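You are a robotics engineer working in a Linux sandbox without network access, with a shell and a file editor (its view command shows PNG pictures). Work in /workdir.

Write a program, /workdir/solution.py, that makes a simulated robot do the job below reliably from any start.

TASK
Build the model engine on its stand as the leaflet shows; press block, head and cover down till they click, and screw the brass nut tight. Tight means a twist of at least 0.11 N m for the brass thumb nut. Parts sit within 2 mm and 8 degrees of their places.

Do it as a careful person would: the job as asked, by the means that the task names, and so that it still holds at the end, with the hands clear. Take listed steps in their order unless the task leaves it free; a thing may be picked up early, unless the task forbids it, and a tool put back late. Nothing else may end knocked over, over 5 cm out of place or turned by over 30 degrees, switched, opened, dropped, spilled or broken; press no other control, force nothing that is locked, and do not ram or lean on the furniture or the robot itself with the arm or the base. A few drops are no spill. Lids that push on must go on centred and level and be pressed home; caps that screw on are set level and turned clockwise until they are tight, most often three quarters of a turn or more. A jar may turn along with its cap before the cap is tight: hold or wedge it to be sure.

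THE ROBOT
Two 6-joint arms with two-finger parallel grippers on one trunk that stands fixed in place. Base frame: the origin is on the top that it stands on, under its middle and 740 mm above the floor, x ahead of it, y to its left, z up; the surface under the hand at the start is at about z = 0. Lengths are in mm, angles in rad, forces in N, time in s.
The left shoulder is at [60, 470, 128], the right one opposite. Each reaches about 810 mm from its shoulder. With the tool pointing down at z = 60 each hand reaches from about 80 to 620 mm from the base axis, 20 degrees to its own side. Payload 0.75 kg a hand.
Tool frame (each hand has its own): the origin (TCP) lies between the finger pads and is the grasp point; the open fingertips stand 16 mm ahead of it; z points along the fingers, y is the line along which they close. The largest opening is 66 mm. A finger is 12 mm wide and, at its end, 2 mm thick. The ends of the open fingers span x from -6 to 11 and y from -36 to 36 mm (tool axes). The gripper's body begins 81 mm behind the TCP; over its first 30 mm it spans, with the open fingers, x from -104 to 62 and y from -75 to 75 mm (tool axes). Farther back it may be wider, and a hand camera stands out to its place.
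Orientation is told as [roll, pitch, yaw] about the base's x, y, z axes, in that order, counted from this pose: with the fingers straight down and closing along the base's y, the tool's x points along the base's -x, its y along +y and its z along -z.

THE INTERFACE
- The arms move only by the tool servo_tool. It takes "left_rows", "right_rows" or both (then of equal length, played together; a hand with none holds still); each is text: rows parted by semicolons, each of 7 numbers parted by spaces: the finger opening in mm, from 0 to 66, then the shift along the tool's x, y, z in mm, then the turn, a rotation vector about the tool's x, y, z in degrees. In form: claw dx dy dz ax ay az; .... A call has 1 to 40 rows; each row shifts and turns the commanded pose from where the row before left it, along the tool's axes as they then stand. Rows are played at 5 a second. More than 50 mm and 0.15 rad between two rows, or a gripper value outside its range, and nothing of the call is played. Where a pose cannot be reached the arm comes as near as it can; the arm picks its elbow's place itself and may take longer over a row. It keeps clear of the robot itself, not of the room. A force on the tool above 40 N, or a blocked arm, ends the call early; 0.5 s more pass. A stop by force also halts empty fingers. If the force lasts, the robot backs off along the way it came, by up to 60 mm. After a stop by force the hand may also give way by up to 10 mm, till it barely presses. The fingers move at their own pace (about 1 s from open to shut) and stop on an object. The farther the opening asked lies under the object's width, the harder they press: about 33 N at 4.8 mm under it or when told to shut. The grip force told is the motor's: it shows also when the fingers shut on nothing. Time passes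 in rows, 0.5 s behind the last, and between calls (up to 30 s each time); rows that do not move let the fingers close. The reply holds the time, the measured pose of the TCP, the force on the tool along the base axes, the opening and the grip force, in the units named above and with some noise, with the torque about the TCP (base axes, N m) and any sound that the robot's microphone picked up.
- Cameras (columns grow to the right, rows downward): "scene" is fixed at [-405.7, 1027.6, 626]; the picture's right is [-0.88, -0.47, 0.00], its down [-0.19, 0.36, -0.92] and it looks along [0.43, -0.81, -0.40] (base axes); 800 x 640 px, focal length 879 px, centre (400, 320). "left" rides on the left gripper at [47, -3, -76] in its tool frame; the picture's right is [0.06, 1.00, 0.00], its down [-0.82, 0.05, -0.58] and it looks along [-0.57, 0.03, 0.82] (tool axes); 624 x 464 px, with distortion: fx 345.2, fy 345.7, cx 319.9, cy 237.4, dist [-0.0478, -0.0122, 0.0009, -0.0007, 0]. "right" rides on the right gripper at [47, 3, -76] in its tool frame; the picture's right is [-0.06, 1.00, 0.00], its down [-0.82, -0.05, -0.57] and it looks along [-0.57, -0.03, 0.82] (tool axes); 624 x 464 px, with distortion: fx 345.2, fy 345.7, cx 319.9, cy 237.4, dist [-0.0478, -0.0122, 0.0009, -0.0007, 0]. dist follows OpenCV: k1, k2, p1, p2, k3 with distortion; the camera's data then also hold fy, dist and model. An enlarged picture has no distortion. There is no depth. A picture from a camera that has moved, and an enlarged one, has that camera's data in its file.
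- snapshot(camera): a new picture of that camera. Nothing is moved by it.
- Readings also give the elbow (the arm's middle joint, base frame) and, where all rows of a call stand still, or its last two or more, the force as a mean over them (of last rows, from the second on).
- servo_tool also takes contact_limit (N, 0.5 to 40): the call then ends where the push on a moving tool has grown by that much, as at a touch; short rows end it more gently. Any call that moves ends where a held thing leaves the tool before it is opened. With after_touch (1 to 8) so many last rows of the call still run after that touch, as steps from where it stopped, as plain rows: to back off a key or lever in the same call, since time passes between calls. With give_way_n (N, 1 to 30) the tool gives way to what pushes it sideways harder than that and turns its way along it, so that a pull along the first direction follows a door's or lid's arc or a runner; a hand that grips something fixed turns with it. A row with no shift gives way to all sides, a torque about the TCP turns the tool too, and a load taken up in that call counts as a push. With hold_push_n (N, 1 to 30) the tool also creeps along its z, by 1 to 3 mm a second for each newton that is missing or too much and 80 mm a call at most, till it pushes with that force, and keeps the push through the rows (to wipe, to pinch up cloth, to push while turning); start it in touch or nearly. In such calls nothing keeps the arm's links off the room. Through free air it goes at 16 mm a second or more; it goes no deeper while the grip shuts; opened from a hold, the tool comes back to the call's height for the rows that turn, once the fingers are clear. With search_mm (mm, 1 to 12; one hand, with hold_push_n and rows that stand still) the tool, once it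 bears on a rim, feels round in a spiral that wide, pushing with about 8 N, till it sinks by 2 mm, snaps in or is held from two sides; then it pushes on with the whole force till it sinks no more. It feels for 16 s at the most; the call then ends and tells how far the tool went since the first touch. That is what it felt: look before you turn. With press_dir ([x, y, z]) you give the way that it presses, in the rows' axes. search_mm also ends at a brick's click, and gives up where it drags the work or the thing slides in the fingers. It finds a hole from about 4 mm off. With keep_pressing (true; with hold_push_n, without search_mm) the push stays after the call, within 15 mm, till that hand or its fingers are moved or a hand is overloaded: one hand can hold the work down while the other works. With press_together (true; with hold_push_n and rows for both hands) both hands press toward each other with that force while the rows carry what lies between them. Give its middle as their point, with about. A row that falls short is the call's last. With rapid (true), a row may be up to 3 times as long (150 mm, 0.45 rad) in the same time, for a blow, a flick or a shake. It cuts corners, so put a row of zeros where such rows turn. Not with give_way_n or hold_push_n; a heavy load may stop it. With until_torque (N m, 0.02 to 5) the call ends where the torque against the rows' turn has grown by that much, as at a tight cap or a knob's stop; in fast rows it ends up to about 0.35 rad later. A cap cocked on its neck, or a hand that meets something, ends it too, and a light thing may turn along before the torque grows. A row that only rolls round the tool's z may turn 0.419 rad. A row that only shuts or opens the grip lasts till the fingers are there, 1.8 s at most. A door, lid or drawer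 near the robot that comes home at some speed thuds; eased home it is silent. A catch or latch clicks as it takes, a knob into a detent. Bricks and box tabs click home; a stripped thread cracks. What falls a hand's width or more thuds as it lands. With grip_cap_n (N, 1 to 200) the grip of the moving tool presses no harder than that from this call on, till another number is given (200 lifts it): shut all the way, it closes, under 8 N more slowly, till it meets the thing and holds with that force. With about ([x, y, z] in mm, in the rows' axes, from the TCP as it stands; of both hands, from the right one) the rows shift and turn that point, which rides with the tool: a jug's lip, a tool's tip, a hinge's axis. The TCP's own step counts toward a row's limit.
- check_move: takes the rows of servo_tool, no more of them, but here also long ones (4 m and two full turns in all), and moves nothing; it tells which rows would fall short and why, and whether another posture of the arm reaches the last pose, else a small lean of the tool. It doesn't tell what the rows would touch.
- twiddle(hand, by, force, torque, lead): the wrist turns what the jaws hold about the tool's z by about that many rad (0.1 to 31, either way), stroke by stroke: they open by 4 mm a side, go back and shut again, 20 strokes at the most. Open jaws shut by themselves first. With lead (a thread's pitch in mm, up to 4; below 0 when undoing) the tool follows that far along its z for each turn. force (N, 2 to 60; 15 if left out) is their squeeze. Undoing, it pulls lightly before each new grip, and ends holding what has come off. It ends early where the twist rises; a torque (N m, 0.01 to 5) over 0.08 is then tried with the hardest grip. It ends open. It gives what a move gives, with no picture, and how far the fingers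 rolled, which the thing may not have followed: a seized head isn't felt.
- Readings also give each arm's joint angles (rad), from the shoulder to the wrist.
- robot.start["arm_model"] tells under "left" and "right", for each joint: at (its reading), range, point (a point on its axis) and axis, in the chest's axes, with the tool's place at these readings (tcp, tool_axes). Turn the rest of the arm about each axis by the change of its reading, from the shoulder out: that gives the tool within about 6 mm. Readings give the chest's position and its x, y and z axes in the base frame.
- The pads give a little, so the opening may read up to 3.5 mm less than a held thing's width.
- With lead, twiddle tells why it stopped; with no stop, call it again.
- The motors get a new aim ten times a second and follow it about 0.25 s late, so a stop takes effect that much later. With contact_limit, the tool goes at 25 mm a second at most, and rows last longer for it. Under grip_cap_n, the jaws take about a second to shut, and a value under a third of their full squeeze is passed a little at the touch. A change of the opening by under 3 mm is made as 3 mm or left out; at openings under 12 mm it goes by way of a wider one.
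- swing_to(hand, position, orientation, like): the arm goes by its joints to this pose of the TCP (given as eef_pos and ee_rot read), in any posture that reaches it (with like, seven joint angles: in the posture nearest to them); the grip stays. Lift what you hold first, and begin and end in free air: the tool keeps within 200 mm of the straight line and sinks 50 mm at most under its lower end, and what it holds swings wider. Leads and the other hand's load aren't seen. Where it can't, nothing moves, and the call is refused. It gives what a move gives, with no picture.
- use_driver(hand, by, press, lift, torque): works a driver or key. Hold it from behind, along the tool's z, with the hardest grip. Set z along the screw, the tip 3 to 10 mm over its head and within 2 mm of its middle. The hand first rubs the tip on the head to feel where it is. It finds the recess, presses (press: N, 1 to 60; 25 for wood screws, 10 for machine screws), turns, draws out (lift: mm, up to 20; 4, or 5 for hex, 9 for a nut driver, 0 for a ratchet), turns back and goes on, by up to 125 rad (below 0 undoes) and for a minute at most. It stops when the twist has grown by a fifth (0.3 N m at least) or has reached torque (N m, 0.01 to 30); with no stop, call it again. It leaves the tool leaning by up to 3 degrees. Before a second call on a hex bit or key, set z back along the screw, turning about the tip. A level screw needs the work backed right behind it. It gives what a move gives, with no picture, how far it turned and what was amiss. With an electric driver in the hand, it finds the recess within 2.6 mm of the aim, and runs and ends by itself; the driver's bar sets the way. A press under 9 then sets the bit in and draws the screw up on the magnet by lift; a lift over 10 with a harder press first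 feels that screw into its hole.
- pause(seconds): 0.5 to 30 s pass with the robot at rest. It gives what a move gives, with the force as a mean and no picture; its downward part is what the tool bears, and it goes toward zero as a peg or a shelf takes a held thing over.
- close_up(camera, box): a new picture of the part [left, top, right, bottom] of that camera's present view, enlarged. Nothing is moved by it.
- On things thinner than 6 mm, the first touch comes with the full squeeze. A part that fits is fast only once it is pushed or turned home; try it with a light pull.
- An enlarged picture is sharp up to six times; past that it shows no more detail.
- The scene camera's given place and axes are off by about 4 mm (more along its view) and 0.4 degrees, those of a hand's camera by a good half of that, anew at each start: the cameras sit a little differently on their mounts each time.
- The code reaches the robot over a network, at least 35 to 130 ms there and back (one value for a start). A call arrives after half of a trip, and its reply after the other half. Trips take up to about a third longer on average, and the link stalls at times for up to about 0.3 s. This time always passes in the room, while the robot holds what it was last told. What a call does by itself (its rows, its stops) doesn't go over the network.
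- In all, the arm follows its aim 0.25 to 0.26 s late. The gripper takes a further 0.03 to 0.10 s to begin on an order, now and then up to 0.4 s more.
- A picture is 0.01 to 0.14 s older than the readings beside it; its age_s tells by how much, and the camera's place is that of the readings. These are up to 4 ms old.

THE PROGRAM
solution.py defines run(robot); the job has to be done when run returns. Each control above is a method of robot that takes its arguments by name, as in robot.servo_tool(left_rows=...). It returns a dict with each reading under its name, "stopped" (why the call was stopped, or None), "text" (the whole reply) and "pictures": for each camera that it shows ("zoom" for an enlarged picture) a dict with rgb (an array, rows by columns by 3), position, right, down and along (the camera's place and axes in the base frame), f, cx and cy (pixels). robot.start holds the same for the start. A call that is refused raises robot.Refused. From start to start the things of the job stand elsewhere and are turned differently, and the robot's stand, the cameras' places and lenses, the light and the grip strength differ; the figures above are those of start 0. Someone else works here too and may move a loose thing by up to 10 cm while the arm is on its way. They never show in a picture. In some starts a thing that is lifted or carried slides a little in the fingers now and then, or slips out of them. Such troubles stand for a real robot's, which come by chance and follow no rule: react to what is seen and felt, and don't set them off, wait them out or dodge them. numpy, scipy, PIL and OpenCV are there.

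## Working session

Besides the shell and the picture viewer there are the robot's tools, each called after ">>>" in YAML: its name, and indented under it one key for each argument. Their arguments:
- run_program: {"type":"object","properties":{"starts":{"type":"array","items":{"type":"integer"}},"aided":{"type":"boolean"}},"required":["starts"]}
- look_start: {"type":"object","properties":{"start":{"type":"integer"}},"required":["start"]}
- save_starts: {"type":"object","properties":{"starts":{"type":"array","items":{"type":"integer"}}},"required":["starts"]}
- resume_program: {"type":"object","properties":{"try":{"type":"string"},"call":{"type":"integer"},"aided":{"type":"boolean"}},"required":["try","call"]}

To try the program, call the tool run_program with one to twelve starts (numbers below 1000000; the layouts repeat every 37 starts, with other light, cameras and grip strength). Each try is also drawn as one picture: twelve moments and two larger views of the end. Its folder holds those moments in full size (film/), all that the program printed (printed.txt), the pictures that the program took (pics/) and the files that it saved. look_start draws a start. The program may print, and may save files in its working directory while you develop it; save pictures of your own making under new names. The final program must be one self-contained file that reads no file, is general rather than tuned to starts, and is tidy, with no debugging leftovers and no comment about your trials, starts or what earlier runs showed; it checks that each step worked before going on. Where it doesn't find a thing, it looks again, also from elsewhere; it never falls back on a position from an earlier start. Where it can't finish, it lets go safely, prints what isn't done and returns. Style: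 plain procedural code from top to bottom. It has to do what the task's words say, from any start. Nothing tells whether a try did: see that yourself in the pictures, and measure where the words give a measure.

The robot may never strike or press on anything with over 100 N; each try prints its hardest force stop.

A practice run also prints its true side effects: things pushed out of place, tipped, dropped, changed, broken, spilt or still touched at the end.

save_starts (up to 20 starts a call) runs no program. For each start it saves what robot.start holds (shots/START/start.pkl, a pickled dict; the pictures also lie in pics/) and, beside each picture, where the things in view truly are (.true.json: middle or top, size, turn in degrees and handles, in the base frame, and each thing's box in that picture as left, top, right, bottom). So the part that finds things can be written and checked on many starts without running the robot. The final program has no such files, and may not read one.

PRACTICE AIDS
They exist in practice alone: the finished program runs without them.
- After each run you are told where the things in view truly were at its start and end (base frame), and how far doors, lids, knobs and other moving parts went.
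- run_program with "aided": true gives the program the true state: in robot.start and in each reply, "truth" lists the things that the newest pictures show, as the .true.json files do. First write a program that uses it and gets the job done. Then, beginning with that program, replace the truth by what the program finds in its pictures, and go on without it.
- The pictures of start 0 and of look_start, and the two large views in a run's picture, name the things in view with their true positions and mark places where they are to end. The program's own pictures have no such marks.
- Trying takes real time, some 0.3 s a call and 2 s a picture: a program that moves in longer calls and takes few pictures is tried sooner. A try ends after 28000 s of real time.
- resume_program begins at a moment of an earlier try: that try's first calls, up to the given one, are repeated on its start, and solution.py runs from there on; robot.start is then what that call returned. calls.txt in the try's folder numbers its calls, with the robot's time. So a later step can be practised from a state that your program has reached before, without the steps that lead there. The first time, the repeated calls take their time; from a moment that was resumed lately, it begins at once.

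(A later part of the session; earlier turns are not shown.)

```bash
cd /workdir && ls && ls src && wc -l src/*.py
```

```text
an1.py
an2.py
an3.py
an4.py
an5.py
an6.py
build.sh
cache
dev.py
dims.py
ev.py
ev.sh
exp1.py
exp2.py
exp3.py
exp4.py
fingers.py
lg.sh
loc007.pkl
mkcache.py
models.tpl
mont.py
old
orth.py
pics
plot.py
runs
shots
solution.py
src
start0
survey.py
survey2.py
sv.py
t1.py
t2.py
tri.py
v
views009.pkl
x_exp.py
x_log.py
x_survey.py
x_try.py
00_base.py
10_shape.py
20_parts.py
30_vision.py
40_arm.py
50_see.py
60_find.py
70_plan.py
80_hand.py
90_job.py
   97 src/00_base.py
  131 src/10_shape.py
  122 src/20_parts.py
  138 src/30_vision.py
  272 src/40_arm.py
  191 src/50_see.py
  169 src/60_find.py
   76 src/70_plan.py
  139 src/80_hand.py
  120 src/90_job.py
 1455 total
```

```bash
cd /workdir && cat src/00_base.py src/10_shape.py src/20_parts.py
```

```text
"""Builds the model engine on its stand, in the leaflet's order.

The hand cameras do all the measuring. The mat's grid and the stand tell where a hand truly is; simple models of the
parts, fitted to colours and edges, tell where the parts lie, how they sit in the fingers and whether they are home.
Lengths are in mm and angles in rad. A pose is a 4 x 4 matrix, a small motion six numbers (shift, then turn).
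"""
import itertools
from types import SimpleNamespace as Record

import cv2
import numpy as np
from scipy.ndimage import gaussian_filter1d
from scipy.optimize import least_squares
from scipy.spatial.transform import Rotation

# ---------------------------------------------------------------------------------------------------------------------
# Poses
# ---------------------------------------------------------------------------------------------------------------------

X, Y, Z = np.eye(3)
DOWN = np.diag([-1.0, 1.0, -1.0])
DICE = np.random.default_rng(1)
norm = np.linalg.norm


def unit(v):
    return v / np.maximum(norm(v, axis=-1, keepdims=True), 1e-9)


def rot(v):
    return Rotation.from_rotvec(np.nan_to_num(v).reshape(-1, 3)).as_matrix().reshape(np.shape(v) + (3,))


def rotvec(R):
    return Rotation.from_matrix(R.reshape(-1, 3, 3)).as_rotvec().reshape(R.shape[:-1])


def pose(R=np.eye(3), p=(0, 0, 0)):
    T = np.zeros(np.broadcast_shapes(np.shape(R)[:-2], np.shape(p)[:-1]) + (4, 4))
    T[..., :3, :3], T[..., :3, 3], T[..., 3, 3] = R, p, 1
    return T


def shift(x, y, z):
    return pose(p=(x, y, z))


def turn(v):
    return pose(rot(v))


def inv(T):
    return np.linalg.inv(T)


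def apply(T, points):
    return np.asarray(points, float) @ np.swapaxes(T[..., :3, :3], -1, -2) + T[..., None, :3, 3]


def point(T, p):
    return T[..., :3, :3] @ np.asarray(p, float) + T[..., :3, 3]


def nudge(T, motion):
    """The pose shifted, and turned about its own origin, along the outer axes."""
    return pose(rot(motion[..., 3:]) @ T[..., :3, :3], T[..., :3, 3] + motion[..., :3])


def offset(A, B):
    """The motion that nudges A into B."""
    return np.concatenate([(B - A)[..., :3, 3], rotvec(B[..., :3, :3] @ np.swapaxes(A[..., :3, :3], -1, -2))], -1)


def angle(a, b):
    return np.arccos(np.clip(np.sum(a * b, -1), -1, 1))


def swing(a, b):
    """The least turn that takes direction a to direction b."""
    return rot(unit(np.cross(a, b + [1e-7, 2e-7, 3e-7])) * angle(a, b)[..., None])


def spread(shifts, turns, R=np.eye(3)):
    """The covariance of a motion, from its standard deviations along the axes R."""
    A = np.kron(np.eye(2), R) * np.r_[shifts * np.ones(3), turns * np.ones(3)]
    return A @ A.T


def climb(score, T, doubt, rounds, count):
    """Seeks the best pose by drawing ever closer round the best guesses. score rates many poses at once."""
    for _ in range(rounds):
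        motions = DICE.normal(size=(count, 6)) @ np.linalg.cholesky(doubt).T
        best = motions[np.argsort(-score(nudge(T, motions)))[:count // 6]]
        T, doubt = nudge(T, best.mean(0)), 0.3 * doubt + 0.7 * best.T @ best / len(best)
    return T


# ---------------------------------------------------------------------------------------------------------------------
# Shapes: solids (for hiding and for clearance), marks (edges and lines to look for) and skin (painted surface points)
# ---------------------------------------------------------------------------------------------------------------------

EDGE, DARK_LINE, LIGHT_LINE = range(3)
PLAIN, GREEN, WOOD, BROWN, BLUE, RED, ORANGE, YELLOW, BRASS, GREY, DARK, STEEL = range(12)


def spaced(a, b, step):
    count = max(1, int(norm(np.subtract(b, a)) / step + 0.51))
    return np.linspace(a, b, 2 * count + 1)[1::2]


def line(a, b, look=EDGE, step=4):
    P = spaced(a, b, step)
    return [("marks", np.c_[P, np.tile([*unit(np.subtract(b, a)), look], (len(P), 1))])]


def ring(radius, at, look=EDGE):
    a = spaced(0, 2 * np.pi, min(0.6, 2.5 / radius))
    out = np.c_[np.cos(a), np.sin(a), 0 * a]
    return [("marks", np.c_[apply(at, out * radius), np.cross(Z, out) @ at[:3, :3].T, 0 * a + look])]


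def frame(low, high, step=4):
    corners = np.array(list(itertools.product(*zip(low, high))), float)
    pairs = [(a, b) for a, b in itertools.combinations(np.unique(corners, axis=0), 2) if np.sum(a != b) == 1]
    return sum((line(a, b, step=step) for a, b in pairs), [])


def slab(low, high, paint=PLAIN):
    low, high = np.minimum(low, high), np.maximum(low, high)
    size = high - low
    pieces = [("solids", [[*shift(*-(low + high) / 2).ravel(), *size / 2, 0, 0]])]
    for axis, side in itertools.product(range(3), (-1, 1)):
        ticks = [spaced(a, b, max(6, (b - a) / 25)) for a, b in zip(low, high)]
        ticks[axis] = [high[axis] if side > 0 else low[axis]]
        P = np.array(list(itertools.product(*ticks)))
        facet = [*np.eye(3)[axis] * side, size.prod() / size[axis] / len(P), paint]
        pieces.append(("skin", np.c_[P, np.tile(facet, (len(P), 1))]))
    return pieces


def box(low, high, paint=PLAIN):
    return slab(low, high, paint) + frame(low, high)


def lathe(profile, side=PLAIN, face=None, at=np.eye(4), rims=None):
    """A round solid from its profile of (radius, height) pairs; rims lists the pairs that show as an edge."""
    pieces = []
    closed = [(0, profile[0][1]), *profile, (0, profile[-1][1])]
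    for (r0, z0), (r1, z1) in zip(closed, closed[1:]):
        if z1 > z0:
            wide = max(r0, r1)
            place = inv(at @ shift(0, 0, (z0 + z1) / 2))
            pieces.append(("solids", [[*place.ravel(), wide, wide, (z1 - z0) / 2, r0, r1]]))
        slope = unit(np.array([z1 - z0, r0 - r1]))
        levels = spaced((r0, z0), (r1, z1), 3.5)
        for r, z in levels:
            a = spaced(0, 2 * np.pi, min(1, 3.5 / r))
            out = np.c_[np.cos(a), np.sin(a), 0 * a]
            area = 2 * np.pi * r * np.hypot(r1 - r0, z1 - z0) / len(levels) / len(a)
            paint = side if z1 > z0 or face is None else face
            normals = (out * slope[0] + Z * slope[1]) @ at[:3, :3].T
            pieces.append(("skin", np.c_[apply(at, out * r + Z * z), normals, 0 * a + area, 0 * a + paint]))
    for index in range(len(profile)) if rims is None else rims:
        pieces += ring(profile[index][0], at @ shift(0, 0, profile[index][1]))
    return pieces


def rod(radius, z0, z1, side=PLAIN, face=None, at=np.eye(4), rims=None):
    return lathe([(radius, z0), (radius, z1)], side, face, at, rims)


def within(solids, points):
    """The points in each solid's own frame, as an array of solids by 3 by points."""
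    into = solids[:, :16].reshape(-1, 4, 4)
    return into[:, :3, :3] @ np.transpose(points) + into[:, :3, 3:]


def pierce(solids, start, end, grow):
    """For each solid and each line from start to end, the share of the line that lies before it: 1 for a miss."""
    half = np.maximum(solids[:, 16:19, None] + grow, 1e-3)
    r0, r1 = solids[:, 19:20], solids[:, 20:21]
    p = within(solids, start)
    d = within(solids, end) - p + 1e-9
    middle, reach = -p / d, half / abs(d)
    near, far = np.maximum((middle - reach).max(1), 0), np.minimum((middle + reach).min(1), 1)
    met = r0 + r1 == 0
    if not met.all():
        closest = -np.sum(p[:, :2] * d[:, :2], 1) / np.sum(d[:, :2] ** 2, 1)
        for t in near, np.clip(closest, near, far), far:
            x, y, z = np.moveaxis(p + t[:, None] * d, 1, 0)
            met = met | (x * x + y * y < ((r0 + r1) / 2 + (r1 - r0) / 2 * z / half[:, 2] + grow) ** 2)
    return np.where(met & (near < far), near, 1)


def distance(solids, points):
    """How far each point is outside the solids."""
    p = within(solids, points)
    beyond = abs(p) - solids[:, 16:19, None]
    turned = solids[:, 19] > 0
    beyond[turned, 0] = norm(p[turned, :2], axis=1) - solids[turned, 16:17]
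    beyond[turned, 1] = -np.inf
    return (norm(np.maximum(beyond, 0), axis=1) + np.minimum(beyond.max(1), 0)).min(0)


def shape(*groups):
    solids, marks, skin = (np.vstack([rows for name, rows in sum(groups, []) if name == key] + [np.zeros((0, width))])
                           for key, width in (("solids", 21), ("marks", 7), ("skin", 8)))
    skin = DICE.permutation(skin[distance(solids, skin[:, :3] + 2.1 * skin[:, 3:6]) > 0])
    middle = (skin[:, :3].min(0) + skin[:, :3].max(0)) / 2
    return Record(solids=solids, marks=marks, skin=skin, middle=middle, half=np.ptp(skin[:, :3], axis=0) / 2,
                  radius=norm(skin[:, :3] - middle, axis=1).max() + 3)


def contours(solids, eye):
    """Marks along the lines where round solids curve out of the eye's sight."""
    rows = [np.zeros((0, 7))]
    for solid in solids[(solids[:, 19] > 0) & (solids[:, 18] > 0.9)]:
        into, half, r0, r1 = solid[:16].reshape(4, 4), *solid[18:]
        e = point(into, eye)
        cosine = ((r0 + r1) / 2 + (r1 - r0) / 2 * e[2] / half) / max(np.hypot(e[0], e[1]), 1e-6)
        if abs(cosine) < 0.95:
            for a in np.arctan2(e[1], e[0]) + np.arccos(cosine) * np.array([-1, 1]):
                out = np.array([np.cos(a), np.sin(a), 0])
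                ends = (np.array([out * r0 - Z * half, out * r1 + Z * half]) - into[:3, 3]) @ into[:3, :3]
                rows.append(line(*ends, step=2.5)[0][1])
    return np.vstack(rows)


# ---------------------------------------------------------------------------------------------------------------------
# The kit. The world's frame is the mat's: origin in the middle of its top, x to the robot's right, y away from it.
# Round parts have their axis along their own z.
# ---------------------------------------------------------------------------------------------------------------------

MAT = np.array([318.0, 148.0])
TABLE = -10.0
BORES = (-42, -14, 14, 42)
SIDES = (-1, 1)
CORNERS = list(itertools.product(SIDES, SIDES))
RACKS = dict(piston=[(x, -108, 27) for x in (-285, -237, -189, -141)], boot=[(x, -118, 13) for x in (135, 177, 219, 261)])
SUMP = shift(0, -72, 58)


def dowels(z):
    return sum((lathe([(2.5, z), (2.5, z + 5), (0.7, z + 9)], STEEL, at=shift(s * 61, -19, 0)) for s in SIDES), [])


def mat_shape():
    pitch = MAT / (16, 7.5)
    grid = [line((x, -118, 0), (x, 138, 0), LIGHT_LINE, 9.9) for x in np.arange(-15, 16) * pitch[0]]
    grid += [line((-298 if y > -118 else -100, y, 0), (298, y, 0), LIGHT_LINE, 9.9) for y in np.arange(-6.5, 7) * pitch[1]]
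    racks = [box((-303, -122, 0), (-123, -94, 27), WOOD), box((119.5, -131, 0), (277, -105, 13), WOOD)]
    racks += [ring(radius, shift(*p)) for kind, radius in (("piston", 6.4), ("boot", 4.5)) for p in RACKS[kind]]
    cradles = [(x, -35, 5.5, 13, 19, 29) for x in (-279, -157)]
    cradles += [(x, y, 3.5, 10, 11, 19) for x in (150, 260) for y in (-62, -12)]
    for x, y, gap, wide, bed, top in cradles:
        racks += [slab((x - 4, y - gap, 0), (x + 4, y + gap, bed), WOOD)]
        racks += [slab((x - 4, y + s * gap, 0), (x + 4, y + s * wide, top), WOOD) for s in SIDES]
    return shape(frame((*-MAT, 0), (*MAT, 0), 5), *grid, *racks)


def stand_shape():
    ends = [box((s * 56, t * 6.7, -18), (s * 66, t * 27, 0)) for s, t in CORNERS]
    walls = [box((-56, s * 21, -18), (56, s * 27, 0)) for s in SIDES]
    return shape(slab((-95, -48, -58), (95, 78, -41.3)), frame((-95, -48, -41.3), (95, 78, -41.3)),
                 slab((-66, -28, -41), (66, 28, -18)), rod(3.5, -41, 74, at=shift(0, 58, 0)), *ends, *walls, dowels(0))


def crank_shape():
    webs = [rod(13.6, x + s * 7.5 - 2.25, x + s * 7.5 + 2.25, DARK) for x in BORES for s in SIDES]
    return shape(rod(22.7, -76, -68, DARK), lathe([(12.9, 67.3), (10.9, 72), (12.9, 76)], DARK, rims=(0, 2)),
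                 rod(5, -68, -52, STEEL, rims=()), rod(5, 52, 67.3, STEEL, rims=()), *webs)


def cam_shape():
    lobes = [rod(4.7, x + s * 3.5 - 2, x + s * 3.5 + 2, DARK) for x in BORES for s in SIDES]
    collars = [rod(6.2, s * 49.5 - 1.5, s * 49.5 + 1.5, STEEL) for s in SIDES]
    return shape(rod(3, -59.4, 68, STEEL), rod(11.2, 68, 76, BRASS), *lobes, *collars)


def block_shape():
    bores = [ring(12.4, shift(x, 0, 66)) for x in BORES]
    plugs = [rod(5.7, 27, 27.8, BRASS, at=shift(x, 0, 42) @ turn(X * np.pi / 2), rims=(1,)) for x in BORES]
    return shape(box((-66, -27, 0), (66, 27, 66), BLUE), frame((-56, -21, 0), (56, 21, 0)), *bores, *plugs, dowels(66))


def head_shape():
    tappets = [rod(3.1, 24, 26, BRASS, at=shift(x + s * 5, t * 14, 0), rims=(1,)) for x in BORES for s, t in CORNERS]
    forks = [slab((s * 52, t * 14 + u * 3.4, 24), (s * 58, t * 14 + u * 9, 39), STEEL) for s, t in CORNERS for u in SIDES]
    stud = shift(0, 58, 0)
    return shape(box((-66, -27, 0), (66, 27, 24), STEEL), slab((-21, 27, 6), (21, 44, 20), STEEL),
                 slab((-13, 45, 8), (13, 71, 28), BRASS), rod(14, 28, 30, STEEL, GREY, stud, rims=(1,)),
                 rod(2.4, 30, 57, STEEL, at=stud, rims=()), *tappets, *forks)


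def cover_shape():
    holes = [ring(4.3, shift(x, 0, 28)) for x in BORES]
    stripes = [line((-60, s * y + t * 0.6, 28.6), (60, s * y + t * 0.6, 28.6), step=12)
               for s, t in CORNERS for y in (13, 17, 21)]
    notches = [frame((66, s * 9.5, 0), (66, s * 18.5, 18), 2) for s in SIDES]
    return shape(box((-66, -27, 0), (66, 27, 28), RED), *holes, *stripes, *notches)


def piston_shape():
    return shape(lathe([(10, 1), (11.6, 3), (11.6, 22.2), (10.9, 23)], STEEL, rims=(0, 3)),
                 lathe([(2, -23), (5.4, -20), (5.4, -17.5), (3.3, -14.5), (3.3, 1)], STEEL, rims=(0, 1)),
                 *[ring(11.6, shift(0, 0, z), DARK_LINE) for z in (15, 17.5, 20)])


def boot_shape():
    return shape(lathe([(7, -2.4), (7, 10.9), (5.5, 13)], YELLOW),
                 lathe([(2.2, -12.8), (4, -10.3), (4, -2.4)], GREY, rims=(0, 2)))


def cleaner_shape():
    return shape(rod(25, -7, -5, STEEL, GREY), rod(24, -5, 5, ORANGE, rims=()), rod(25, 5, 7, STEEL, GREY),
                 *[ring(3, shift(0, 0, s * 7)) for s in SIDES])


def nut_shape():
    return shape(lathe([(12.4, -2.5), (13, -1.8), (13, 5.7), (12.4, 6.5)], BRASS, rims=(1, 3)),
                 rod(6, -6.5, -2.5, BRASS, rims=(0,)), *[ring(2.8, shift(0, 0, s * 6.5)) for s in SIDES])


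def room_shape():
    """The table, the board under the mat, and the space behind the leaflet that the arms stay out of."""
    return shape(slab((-900, -600, -60), (900, 600, TABLE)), slab((*-MAT - 2, TABLE), (*MAT + 2, 0)),
                 slab((-900, 380, TABLE), (900, 600, 900)), slab((-900, 170, 520), (900, 600, 900)))


def robot_shape():
    """The arms' feet and the camera mast, in the robot's base frame."""
    feet = [lathe([(112, 0), (112, 22), (66, 22), (66, 85), (50, 85), (50, 160)], DARK, at=shift(60, s * 470, 0), rims=())
            for s in SIDES]
    heels = [slab((-140, s * 415, 0), (0, s * 525, 60)) for s in SIDES]
    return shape(*feet, *heels, lathe([(52, 0), (52, 70), (38, 70), (38, 120)], rims=()),
                 rod(25, 0, 700, at=shift(0, 0, 100) @ turn(-0.3 * Y), rims=()))


def leaflet_shape():
    """The sheet, leaning back on its wedge."""
    corners = [(-210, 0, 4.5), (210, 0, 4.5), (210, 140, 266), (-210, 140, 266)]
    wedge = [slab((-210, 0.53 * z, z), (210, 193, z + 12)) for z in range(0, 264, 12)]
    return shape(*wedge, *[line(corners[k - 1], corners[k], step=8) for k in range(4)])


SHAPES = dict(room=room_shape(), robot=robot_shape(), leaflet=leaflet_shape(), mat=mat_shape(), stand=stand_shape(),
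              crank=crank_shape(), block=block_shape(), piston=piston_shape(), head=head_shape(), cam=cam_shape(),
              cover=cover_shape(), boot=boot_shape(), cleaner=cleaner_shape(), nut=nut_shape())
```

```bash
cd /workdir && cat src/30_vision.py src/40_arm.py
```

```text
# ---------------------------------------------------------------------------------------------------------------------
# Pictures, and fitting poses to their edges
# ---------------------------------------------------------------------------------------------------------------------

def make_view(picture):
    axes = Rotation.from_matrix(np.array([picture["right"], picture["down"], picture["along"]]).T).as_matrix()
    rgb = np.asarray(picture["rgb"], np.float32)
    return Record(T=pose(axes, picture["position"]), rgb=rgb, free=np.ones(rgb.shape[:2], np.float32), mat=0 * rgb[..., 0],
                focal=np.array([picture["f"], picture.get("fy", picture["f"])]),
                centre=np.array([picture["cx"], picture["cy"]]) - 0.5, lens=np.array(picture.get("dist", np.zeros(5))))


def project(view, P):
    Q = (P - view.T[:3, 3]) @ view.T[:3, :3]
    depth = np.maximum(Q[..., 2], 1e-3)
    x, y = Q[..., 0] / depth, Q[..., 1] / depth
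    if view.lens.any():
        k1, k2, p1, p2 = view.lens[:4]
        x, y = np.clip(x, -9, 9), np.clip(y, -9, 9)
        r2 = np.minimum(x * x + y * y, 2.2)
        gain = 1 + k1 * r2 + k2 * r2 * r2 + 2 * p1 * y + 2 * p2 * x
        x, y = x * gain + p2 * r2, y * gain + p1 * r2
    return np.stack([x, y], -1) * view.focal + view.centre


def sight(view, pixels):
    """The directions in which these pixels look."""
    flat = (np.reshape(pixels, (-1, 1, 2)) - view.centre) / view.focal
    flat = cv2.undistortPoints(flat, np.eye(3), view.lens)[:, 0]
    return unit(np.c_[flat, np.ones(len(flat))]) @ view.T[:3, :3].T


def sample(image, pixels):
    grid = np.clip(pixels, -9, 9999).reshape(len(pixels), -1, 2).astype(np.float32) if pixels.size else None
    values = cv2.remap(image, grid, None, cv2.INTER_LINEAR) if pixels.size else np.zeros(0)
    return values.reshape(pixels.shape[:-1] + image.shape[2:])


def open_share(P, eye, things, grow=-0.2):
    """The share of the way from the eye to each point that the things leave open."""
    way, share = unit(eye - P), np.ones(len(P))
    for thing in things:
        form, back = SHAPES[thing.kind], inv(thing.T)
        ahead = point(thing.T, form.middle) - eye
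        near = ahead @ ahead - (way @ ahead) ** 2 < (form.radius + grow) ** 2
        if near.any():
            entries = pierce(form.solids, apply(back, [eye]), apply(back, P[near]), grow)
            share[near] = np.minimum(share[near], entries.min(0))
    return share


def hidden(P, eye, things):
    return open_share(P, eye, things) < 1


def marks_in(view, shown, others=()):
    """The marks of the shown things that this view can see: rows of point, direction and look."""
    eye, rows = view.T[:3, 3], []
    for thing in shown:
        form, T = SHAPES[thing.kind], thing.T
        marks = np.vstack([form.marks, contours(form.solids, point(inv(T), eye))])
        rows.append(np.c_[apply(T, marks[:, :3]), marks[:, 3:6] @ T[:3, :3].T, marks[:, 6]])
    marks = np.vstack(rows)
    pixels = project(view, marks[:, :3])
    marks = marks[(sample(view.free, pixels) > 0.99) & ((marks[:, 6] != LIGHT_LINE) | (sample(view.mat, pixels) > 0.9))]
    marks = marks[abs(np.sum(unit(eye - marks[:, :3]) * marks[:, 3:6], 1)) < 0.96]
    return marks[~hidden(marks[:, :3], eye, [*shown, *others])]


def edges_near(view, marks, pivot, doubt):
    """For each mark: its travel across itself for a motion, and the places and strengths of the edges beside it."""
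    P, look = marks[:, :3], marks[:, 6:]
    at = project(view, P)
    slopes = np.stack([project(view, P + 0.05 * axis) - at for axis in np.eye(3)], 1) / 0.05
    along = unit(np.einsum("ni,nij->nj", marks[:, 3:6], slopes))
    across = along[:, ::-1] * [1, -1]
    scale = np.maximum(1, 0.17 * view.focal[0] / norm(P - view.T[:3, 3], axis=1))[:, None]
    rate = np.einsum("nij,nj->ni", slopes, across) / scale
    J = np.c_[rate, np.cross(P - pivot, rate)]
    reach = np.clip(2.5 * np.percentile(np.sqrt(np.sum(J @ doubt * J, 1)), 80), 3, 45)
    steps = np.arange(-int(reach) - 3, int(reach) + 3.1, 0.5)
    path = at[:, None] + (across * scale)[:, None] * steps[:, None]
    sideways = along * scale * np.where(look == LIGHT_LINE, 1.8, 0.9)
    colours = sum(sample(view.rgb, path + k * sideways[:, None]) for k in range(-2, 3)) / 5
    slope = norm(gaussian_filter1d(colours, 1.4, axis=1, order=1), axis=-1) / 2.2
    bend = gaussian_filter1d(colours.mean(-1), 2.4, axis=1, order=2, truncate=6) * 4
    strength = np.where(look == EDGE, slope, np.where(look == DARK_LINE, bend / 2, -1.5 * bend * sample(view.mat, path)))
    clear = gaussian_filter1d(sample(view.free, path), 1.5, axis=1) > 0.95
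    before, here, after = strength[:, 3:-5], strength[:, 4:-4], strength[:, 5:-3]
    peaks = np.where((here > before) & (here >= after) & (here > 0.3) & clear[:, 4:-4], here, 0)
    places = steps[4:-4] + np.clip(0.25 * (after - before) / np.maximum(2 * here - before - after, 1e-6), -1, 1)
    best = np.argsort(-peaks, axis=1)[:, :3 + int(reach / 6)]
    peaks = np.take_along_axis(peaks, best, 1)
    return J, np.take_along_axis(places, best, 1), peaks ** 2 / (1 + peaks ** 2)


def best_motion(J, places, strengths, so_far, doubt, starts):
    """The motion that lays most marks on edges, with its covariance and each mark's support."""
    stiffness = np.linalg.inv(doubt)
    tries = np.random.default_rng(len(J)).normal(size=(starts, 6)) @ np.linalg.cholesky(doubt).T
    tries[0] = 0
    widest = np.clip(0.3 * np.sqrt(np.sum(J @ doubt * J, 1)).mean(), 1.2, 6) if starts > 1 else 1.2
    products = (J[:, :, None] * J[:, None]).reshape(-1, 36)
    for width in np.geomspace(widest, 0.6, 8):
        misses = places - (tries @ J.T)[..., None]
        pulls = strengths * np.exp(-0.5 * np.minimum((misses / width) ** 2, 60))
        nearest = pulls.argmax(-1)[..., None]
        support, miss = (np.take_along_axis(a, nearest, -1)[..., 0] for a in (pulls, misses))
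        strain = (tries + so_far) @ stiffness
        keep = np.argsort(np.sum(strain * (tries + so_far), 1) * 0.3 - support.sum(1))[:(len(tries) + 1) // 2]
        weights = support[keep] / (0.6 * width + 0.15) ** 2
        firmness = (weights @ products).reshape(-1, 6, 6) + stiffness
        tries = tries[keep] + np.linalg.solve(firmness, ((weights * miss[keep]) @ J - strain[keep])[..., None])[..., 0]
    return tries[0], np.linalg.inv(firmness[0]), support[keep[0]]


def fit(observe, T, doubt, sense=1, starts=96):
    """Fits a pose to edges. observe(T) lists pairs of view and marks; sense is -1 where the camera is what moves."""
    result = Record(T=T, doubt=doubt, support=0.0, share=0.0)
    for window, count in [(doubt, starts), (doubt / 6, starts // 8 + 1)] * (starts > 0) + [(doubt * 0, 1)]:
        now = result.T
        found = [edges_near(view, marks, now[:3, 3], window) for view, marks in observe(now) if len(marks)]
        if not found:
            break
        most = max(places.shape[1] for _, places, _ in found)
        J = np.vstack([sense * rates for rates, _, _ in found])
        places, strengths = (np.vstack([np.pad(f[k], ((0, 0), (0, most - f[k].shape[1]))) for f in found])
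                             for k in (1, 2))
        motion, left, support = best_motion(J, places, strengths, offset(T, now), doubt, count)
        result = Record(T=nudge(now, motion), doubt=left, support=support.sum(), share=support.mean())
    return result


def fit_thing(kind, T, views, doubt, others=(), starts=96):
    return fit(lambda at: [(view, marks_in(view, [Record(kind=kind, T=at)], others)) for view in views],
               T, doubt, starts=starts)


# ---------------------------------------------------------------------------------------------------------------------
# The arms: where the motors say the tool is, where it truly is, and what it may touch
# ---------------------------------------------------------------------------------------------------------------------

JOINTS = [0, 1, 3, 4, 5, 6]
FRICTION = np.array([1.5, 12, 2.5, 1.2, 1.2, 2.5]) / 1000  # How far each joint trails its aim.
STIFFNESS = np.array([45, 265, 227, 15, 37, 10]) * 1000  # N mm for each rad.
ROUGH_BASE = pose(rot(Z * np.pi / 2), (0, -290, TABLE))

# What parts the true pose from the told one: the shoulder's pose, the tool's offset, the joints' zeros and their sag,
# and a small drift that holds only near the present posture.
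SHOULDER, TOOL, ZEROS, SAG, DRIFT = slice(0, 6), slice(6, 12), slice(12, 16), slice(16, 20), slice(20, 26)
ERROR_DOUBT = np.diag(np.repeat([50, 70, 4, 0.01, 0.07, 4, 0.05, 0.025, 0.01, 0.6, 0.0025],
                                [1, 1, 1, 2, 1, 3, 3, 4, 4, 3, 3]) ** 2)


def read_pose(reply, hand):
    return pose(Rotation.from_euler("xyz", reply[hand + "_ee_rot"]).as_matrix() @ DOWN, reply[hand + "_eef_pos"])


def make_arm(robot, hand, things):
    model = robot.start["arm_model"][hand]
    _, shoulder, _, elbow, _, wrist, _ = np.array(model["point"], float)
    upper = elbow - shoulder
    low, high = np.array(model["range"])[JOINTS].T
    arm = Record(robot=robot, hand=hand, things=things, held=None, claw=66.0, gain=np.ones(3),
                 shoulder=shoulder + robot.start["chest position"], upper=norm(upper), fore=norm(wrist - elbow),
                 tool=norm(model["tcp"] - wrist), crook=np.arctan2(upper @ np.cross(model["axis"][1], Z), upper[2]) - model["at"][1],
                 low=np.maximum(low + 0.08, [-2.3, -0.4, 0.45, -2.3, 0.25, -9]),
                 high=np.minimum(high - 0.08, [2.3, 9, 2.8, 2.3, 9, 9]),
                 bias=np.array([0, -0.008, 0, 0, 0, 0]),
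                 error=np.zeros(len(ERROR_DOUBT)), doubt=ERROR_DOUBT.copy())
    take_readings(arm, robot.start)
    arm.aim = arm.last_seen = arm.q
    return arm


def take_readings(arm, reply):
    arm.reply, arm.width = reply, reply[arm.hand + "_width"]
    arm.q = backward(arm, shift(*-arm.shoulder) @ read_pose(reply, arm.hand))


def elbow_pose(arm, q):
    upper = rot(Z * q[..., :1]) @ rot(Y * (q[..., 1:2] + arm.crook))
    return pose(upper @ rot(Y * (q[..., 2:3] - arm.crook)), upper[..., 2] * arm.upper)


def forward(arm, q):
    """The told pose of the tool at these joint angles, counted from the shoulder."""
    wrist = rot(Z * q[..., 3:4]) @ rot(Y * q[..., 4:5]) @ rot(Z * q[..., 5:6])
    return elbow_pose(arm, q) @ pose(wrist, Z * arm.fore + wrist[..., 2] * arm.tool)


def backward(arm, T):
    wrist = T[..., :3, 3] - T[..., :3, 2] * arm.tool
    x, y, z = np.moveaxis(wrist, -1, 0)
    bend = np.arccos(np.clip((x * x + y * y + z * z - arm.upper ** 2 - arm.fore ** 2) / (2 * arm.upper * arm.fore), -1, 1))
    lean = np.arctan2(np.hypot(x, y), z) - np.arctan2(arm.fore * np.sin(bend), arm.upper + arm.fore * np.cos(bend))
    q = np.stack([np.arctan2(y, x), lean - arm.crook, bend + arm.crook], -1)
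    W = inv(elbow_pose(arm, q)) @ T
    return np.concatenate([q, np.stack([np.arctan2(W[..., 1, 2], W[..., 0, 2]), angle(W[..., :3, 2], Z),
                                        np.arctan2(W[..., 2, 1], -W[..., 2, 0])], -1)], -1)


def bending(arm, q, error):
    """How far the joints stand from their readings; the sag grows with the tool's lever about each."""
    levers = forward(arm, q[..., None, :] + 1e-3 * np.eye(6)[1:5])[..., 2, 3] - forward(arm, q)[..., 2, 3, None]
    return (error[..., ZEROS] + error[..., SAG] * levers / 0.3) @ np.eye(6)[1:5]


def mounts(arm, error):
    return nudge(ROUGH_BASE @ shift(*arm.shoulder), error[..., SHOULDER]), nudge(np.eye(4), error[..., TOOL])


def tool_pose(arm, q=None, error=None):
    """Where the tool truly is."""
    q, error = arm.q if q is None else q, arm.error if error is None else error
    shoulder, tool = mounts(arm, error)
    return nudge(shoulder @ forward(arm, q + bending(arm, q, error)) @ tool, error[..., DRIFT])


def posture(arm, T):
    """The joint readings at which the tool truly has this pose."""
    shoulder, tool = mounts(arm, arm.error)
    q = backward(arm, inv(shoulder) @ nudge(T, -arm.error[DRIFT]) @ inv(tool))
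    return q - bending(arm, q - bending(arm, q, arm.error), arm.error)


def leeway(arm, q):
    """How far the joints are from their limits; negative where the posture is out of reach."""
    return np.minimum(q - arm.low, arm.high - q).min(-1)


def finger_corners(width, back):
    """The corners of one finger's cross-section, so far back from its tip."""
    return np.array([(2.5 + s * (4.4 + 0.3 * back), width / 2 + y, 15.3 - back)
                     for s in SIDES for y in (0.085 * back - 0.4, min(2.2 + 0.4 * back, 27))])


def hand_balls(width):
    """The gripper as rows of centre and radius."""
    balls = [(0, y, -88, 26) for y in range(-57, 58, 19)] + [(0, 0, z, 42) for z in (-125, -160, -200)]
    balls += [(53, 0, -85, 17), (30, 0, -92, 24), (-48, 0, -108, 30), (-90, -14, -118, 26), (-90, 14, -118, 26)]
    for back in 1.2, 3.5, 6, 9, 13, 18, 24, 31, 40, 50, 62, 76:
        low, _, _, high = finger_corners(width, back)
        radius = (high[1] - low[1]) / 2
        balls += [(x, s * (low[1] + radius), low[2], 1.1 * radius)
                  for s in SIDES for x in np.linspace(low[0] + 0.8 * radius, high[0] - 0.8 * radius, 3)]
    return np.array(balls, float)


def gaps(centres, radii, things, far=30.0):
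    """For each thing and each set of balls, the least gap between them."""
    result = np.full((len(things), len(centres)), far)
    for row, thing in zip(result, things):
        form, local = SHAPES[thing.kind], apply(inv(thing.T), centres)
        sets, balls = np.nonzero((abs(local - form.middle) - form.half).max(-1) < radii + far)
        if len(sets):
            np.minimum.at(row, sets, distance(form.solids, local[sets, balls]) - radii[balls])
    return result


def others(things, *but):
    return [thing for thing in things if not any(thing is one for one in but)]


def hand_gaps(arm, postures, width, things):
    balls = hand_balls(width)
    forearm = apply(mounts(arm, arm.error)[0] @ elbow_pose(arm, postures), Z * [[120], [180], [240]])
    centres = np.concatenate([apply(tool_pose(arm, postures), balls[:, :3]), forearm], 1)
    return gaps(centres, np.r_[balls[:, 3], 45, 45, 45], things)


def clearance(arm, postures):
    """The room round the hand, as it is open and with what it holds, at each posture."""
    things = others(arm.things, arm.held)
    room = hand_gaps(arm, postures, max(arm.width, arm.claw), things).min(0)
    if arm.held:
        skin = apply(tool_pose(arm, postures) @ arm.hold, SHAPES[arm.held.kind].skin[:400, :3])
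        room = np.minimum(room, gaps(skin, np.full(skin.shape[1], 2.0), things).min(0))
    return room


# ---------------------------------------------------------------------------------------------------------------------
# Moving
# ---------------------------------------------------------------------------------------------------------------------

class Setback(Exception):
    """A step did not go as meant."""


def strides(poses):
    """The rows needed between each pose and the next."""
    motions = offset(poses[:-1], poses[1:])
    return np.maximum(norm(motions[..., :3], axis=-1) / 42, norm(motions[..., 3:], axis=-1) / 0.13)


def paced(arm, corners, pace, ease=1):
    """Postures along straight lines between the corners, pace rows apart, slower at the ends if eased."""
    dense = np.vstack([np.linspace(a, b, 13) for a, b in zip(corners, corners[1:])])
    along = np.r_[0, np.cumsum(strides(forward(arm, dense)) + 1e-9)]
    count = int(along[-1] / pace) + ease
    speeds = np.minimum(np.minimum(np.arange(1, count + 1), np.arange(count, 0, -1)), ease)
    stops = np.r_[0, np.cumsum(speeds)] * along[-1] / speeds.sum()
    return np.stack([np.interp(stops, along, joint) for joint in dense.T], 1)


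def play(arm, aims, **options):
    """Sends the commanded pose through these postures. Tells whether it got through without a stop."""
    poses = forward(arm, np.array(aims))
    steps = offset(np.eye(4), inv(poses[:-1]) @ poses[1:]) * np.repeat([1, 180 / np.pi], 3)
    rows = [" ".join(f"{number:.4f}" for number in (arm.claw, *step)) for step in steps]
    for first in range(0, len(rows), 40):
        take_readings(arm, arm.robot.servo_tool(**{arm.hand + "_rows": "; ".join(rows[first:first + 40])}, **options))
        if arm.reply["stopped"]:
            break
    arm.aim = arm.q if arm.reply["stopped"] else aims[-1]
    if arm.held:
        arm.held.T = tool_pose(arm) @ arm.hold
    return not arm.reply["stopped"]


def follow(arm, corners, pace=1.0, free=True, **options):
    """Takes the joints through the corners. Each aim leads by the friction, and by a bias that is learnt in free air."""
    aims, at = [arm.aim], arm.q
    for q in corners:
        moves = abs(q - at) > 0.0005
        aims += [np.where(moves, end + arm.bias + FRICTION * np.sign(q - at), aims[-1]) for end in (at, q)]
        at = np.where(moves, q, at)
    asked = at != arm.q
    through = play(arm, paced(arm, aims, pace, 3 if pace > 0.25 else 2), **options)
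    if free and not through:
        raise Setback(f"the {arm.hand} arm was stopped: {arm.reply['stopped']}")
    if free:
        arm.bias += (0.5 if pace < 0.3 else 0.3) * asked * np.clip(at - arm.q, -0.03, 0.03)
    return through


def slide(arm, goal, pace=0.4, **options):
    """Moves the tool in a straight line."""
    here = tool_pose(arm)
    count = 1 + int(5 * strides(np.array([here, goal]))[0])
    corners = posture(arm, nudge(here, np.linspace(0, offset(here, goal), count + 1)[1:]))
    if leeway(arm, corners).min() < min(-0.07, leeway(arm, arm.q)):
        raise Setback(f"the {arm.hand} arm does not reach that far")
    return follow(arm, corners, pace, **options)


def travel(arm, goal):
    """Goes to a posture by the quickest of many ways that keeps clear of everything."""
    if (tool_pose(arm, goal)[0, 3] - tool_pose(arm.other)[0, 3]) * np.sign(arm.shoulder[1]) > -380:
        park(arm.other)
    shares = np.sort(DICE.uniform(-0.4, 1.4, (150, 2, 1)).clip(0, 1), 1)
    lifts = DICE.uniform(0, 1, (150, 2, 3)) @ [[0, -0.7, 0, 0, 0.3, 0], [0, 0, -0.6, 0, 0.3, 0], [0, -0.3, 0.3, 0, 0, 0]]
    vias = arm.q + (goal - arm.q) * shares + lifts * np.linspace(0, 1.1, 150)[:, None, None]
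    ways = np.array([[arm.q, *pair, goal] for pair in vias.clip(arm.low, arm.high)])
    ends = np.minimum(clearance(arm, np.array([arm.q, goal])) - 2, 20)
    best = (-4, None)
    for way in ways[np.argsort(strides(forward(arm, ways.swapaxes(0, 1))).sum(0))]:
        path = paced(arm, way, 0.4)
        gone = 2.5 * np.arange(len(path))
        spare = (clearance(arm, path) - np.minimum(np.minimum(ends[0] + gone, ends[1] + gone[::-1]), 24)).min()
        best = max(best, (spare, way), key=lambda pair: pair[0])
        if spare >= 0:
            break
    if best[1] is None:
        raise Setback(f"there is no clear way for the {arm.hand} arm")
    follow(arm, best[1][1:], 0.8 if arm.held else 1.0)


def park(arm):
    """Takes the arm out of the other's way."""
    goal = np.array([-0.35 * np.sign(arm.shoulder[1]), -0.3, 1.75, 0, 1.55, arm.q[5]])
    if abs(goal - arm.q).max() > 0.1:
        travel(arm, goal)


def trim(arm, goal, spots):
    """How far the spots (tool frame) are from where the goal puts them, and the posture that brings them there.

    The shoulder sticks worst, so it stays still if a slight lean of the tool will do instead.
    """
    spots = np.vstack([spots, np.mean(spots, 0) + 25 * np.eye(3), np.mean(spots, 0) - 25 * np.eye(3)])
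    weights = np.array([1, 1, 0.35]) / np.sqrt(len(spots))
    misses = (apply(tool_pose(arm, arm.q + 1e-4 * np.eye(7, 6, -1)), spots) - apply(goal, spots)) * weights
    miss, J = misses[0].ravel(), (misses[1:] - misses[0]).reshape(6, -1).T / 1e-4
    change = -np.linalg.pinv(J * [1, 0, 1, 1, 1, 1]) @ miss
    if norm(miss + J @ change) > 0.22:
        change = -np.linalg.pinv(J) @ miss
    return norm(miss), arm.q + change


def settle(arm, goal, spots, within=0.45):
    for count in range(10):
        miss, q = trim(arm, goal, spots)
        dbg('  miss %.2f' % miss)
        if miss < within * 1.08 ** count:
            break
        follow(arm, [q], 0.2)


def push(arm, rest, force, spot):
    """Aims beyond the resting aim, so that the spot (tool frame) presses with this force and no other."""
    J = np.diff(point(tool_pose(arm, arm.q + 1e-4 * np.tri(7, 6, -1)), spot), axis=0) / 1e-4
    return play(arm, paced(arm, [arm.aim, rest + J @ force / STIFFNESS], 0.1))


def set_claw(arm, width):
    arm.claw = float(np.clip(width, 0, 66))
    play(arm, [arm.aim] * 3)
```

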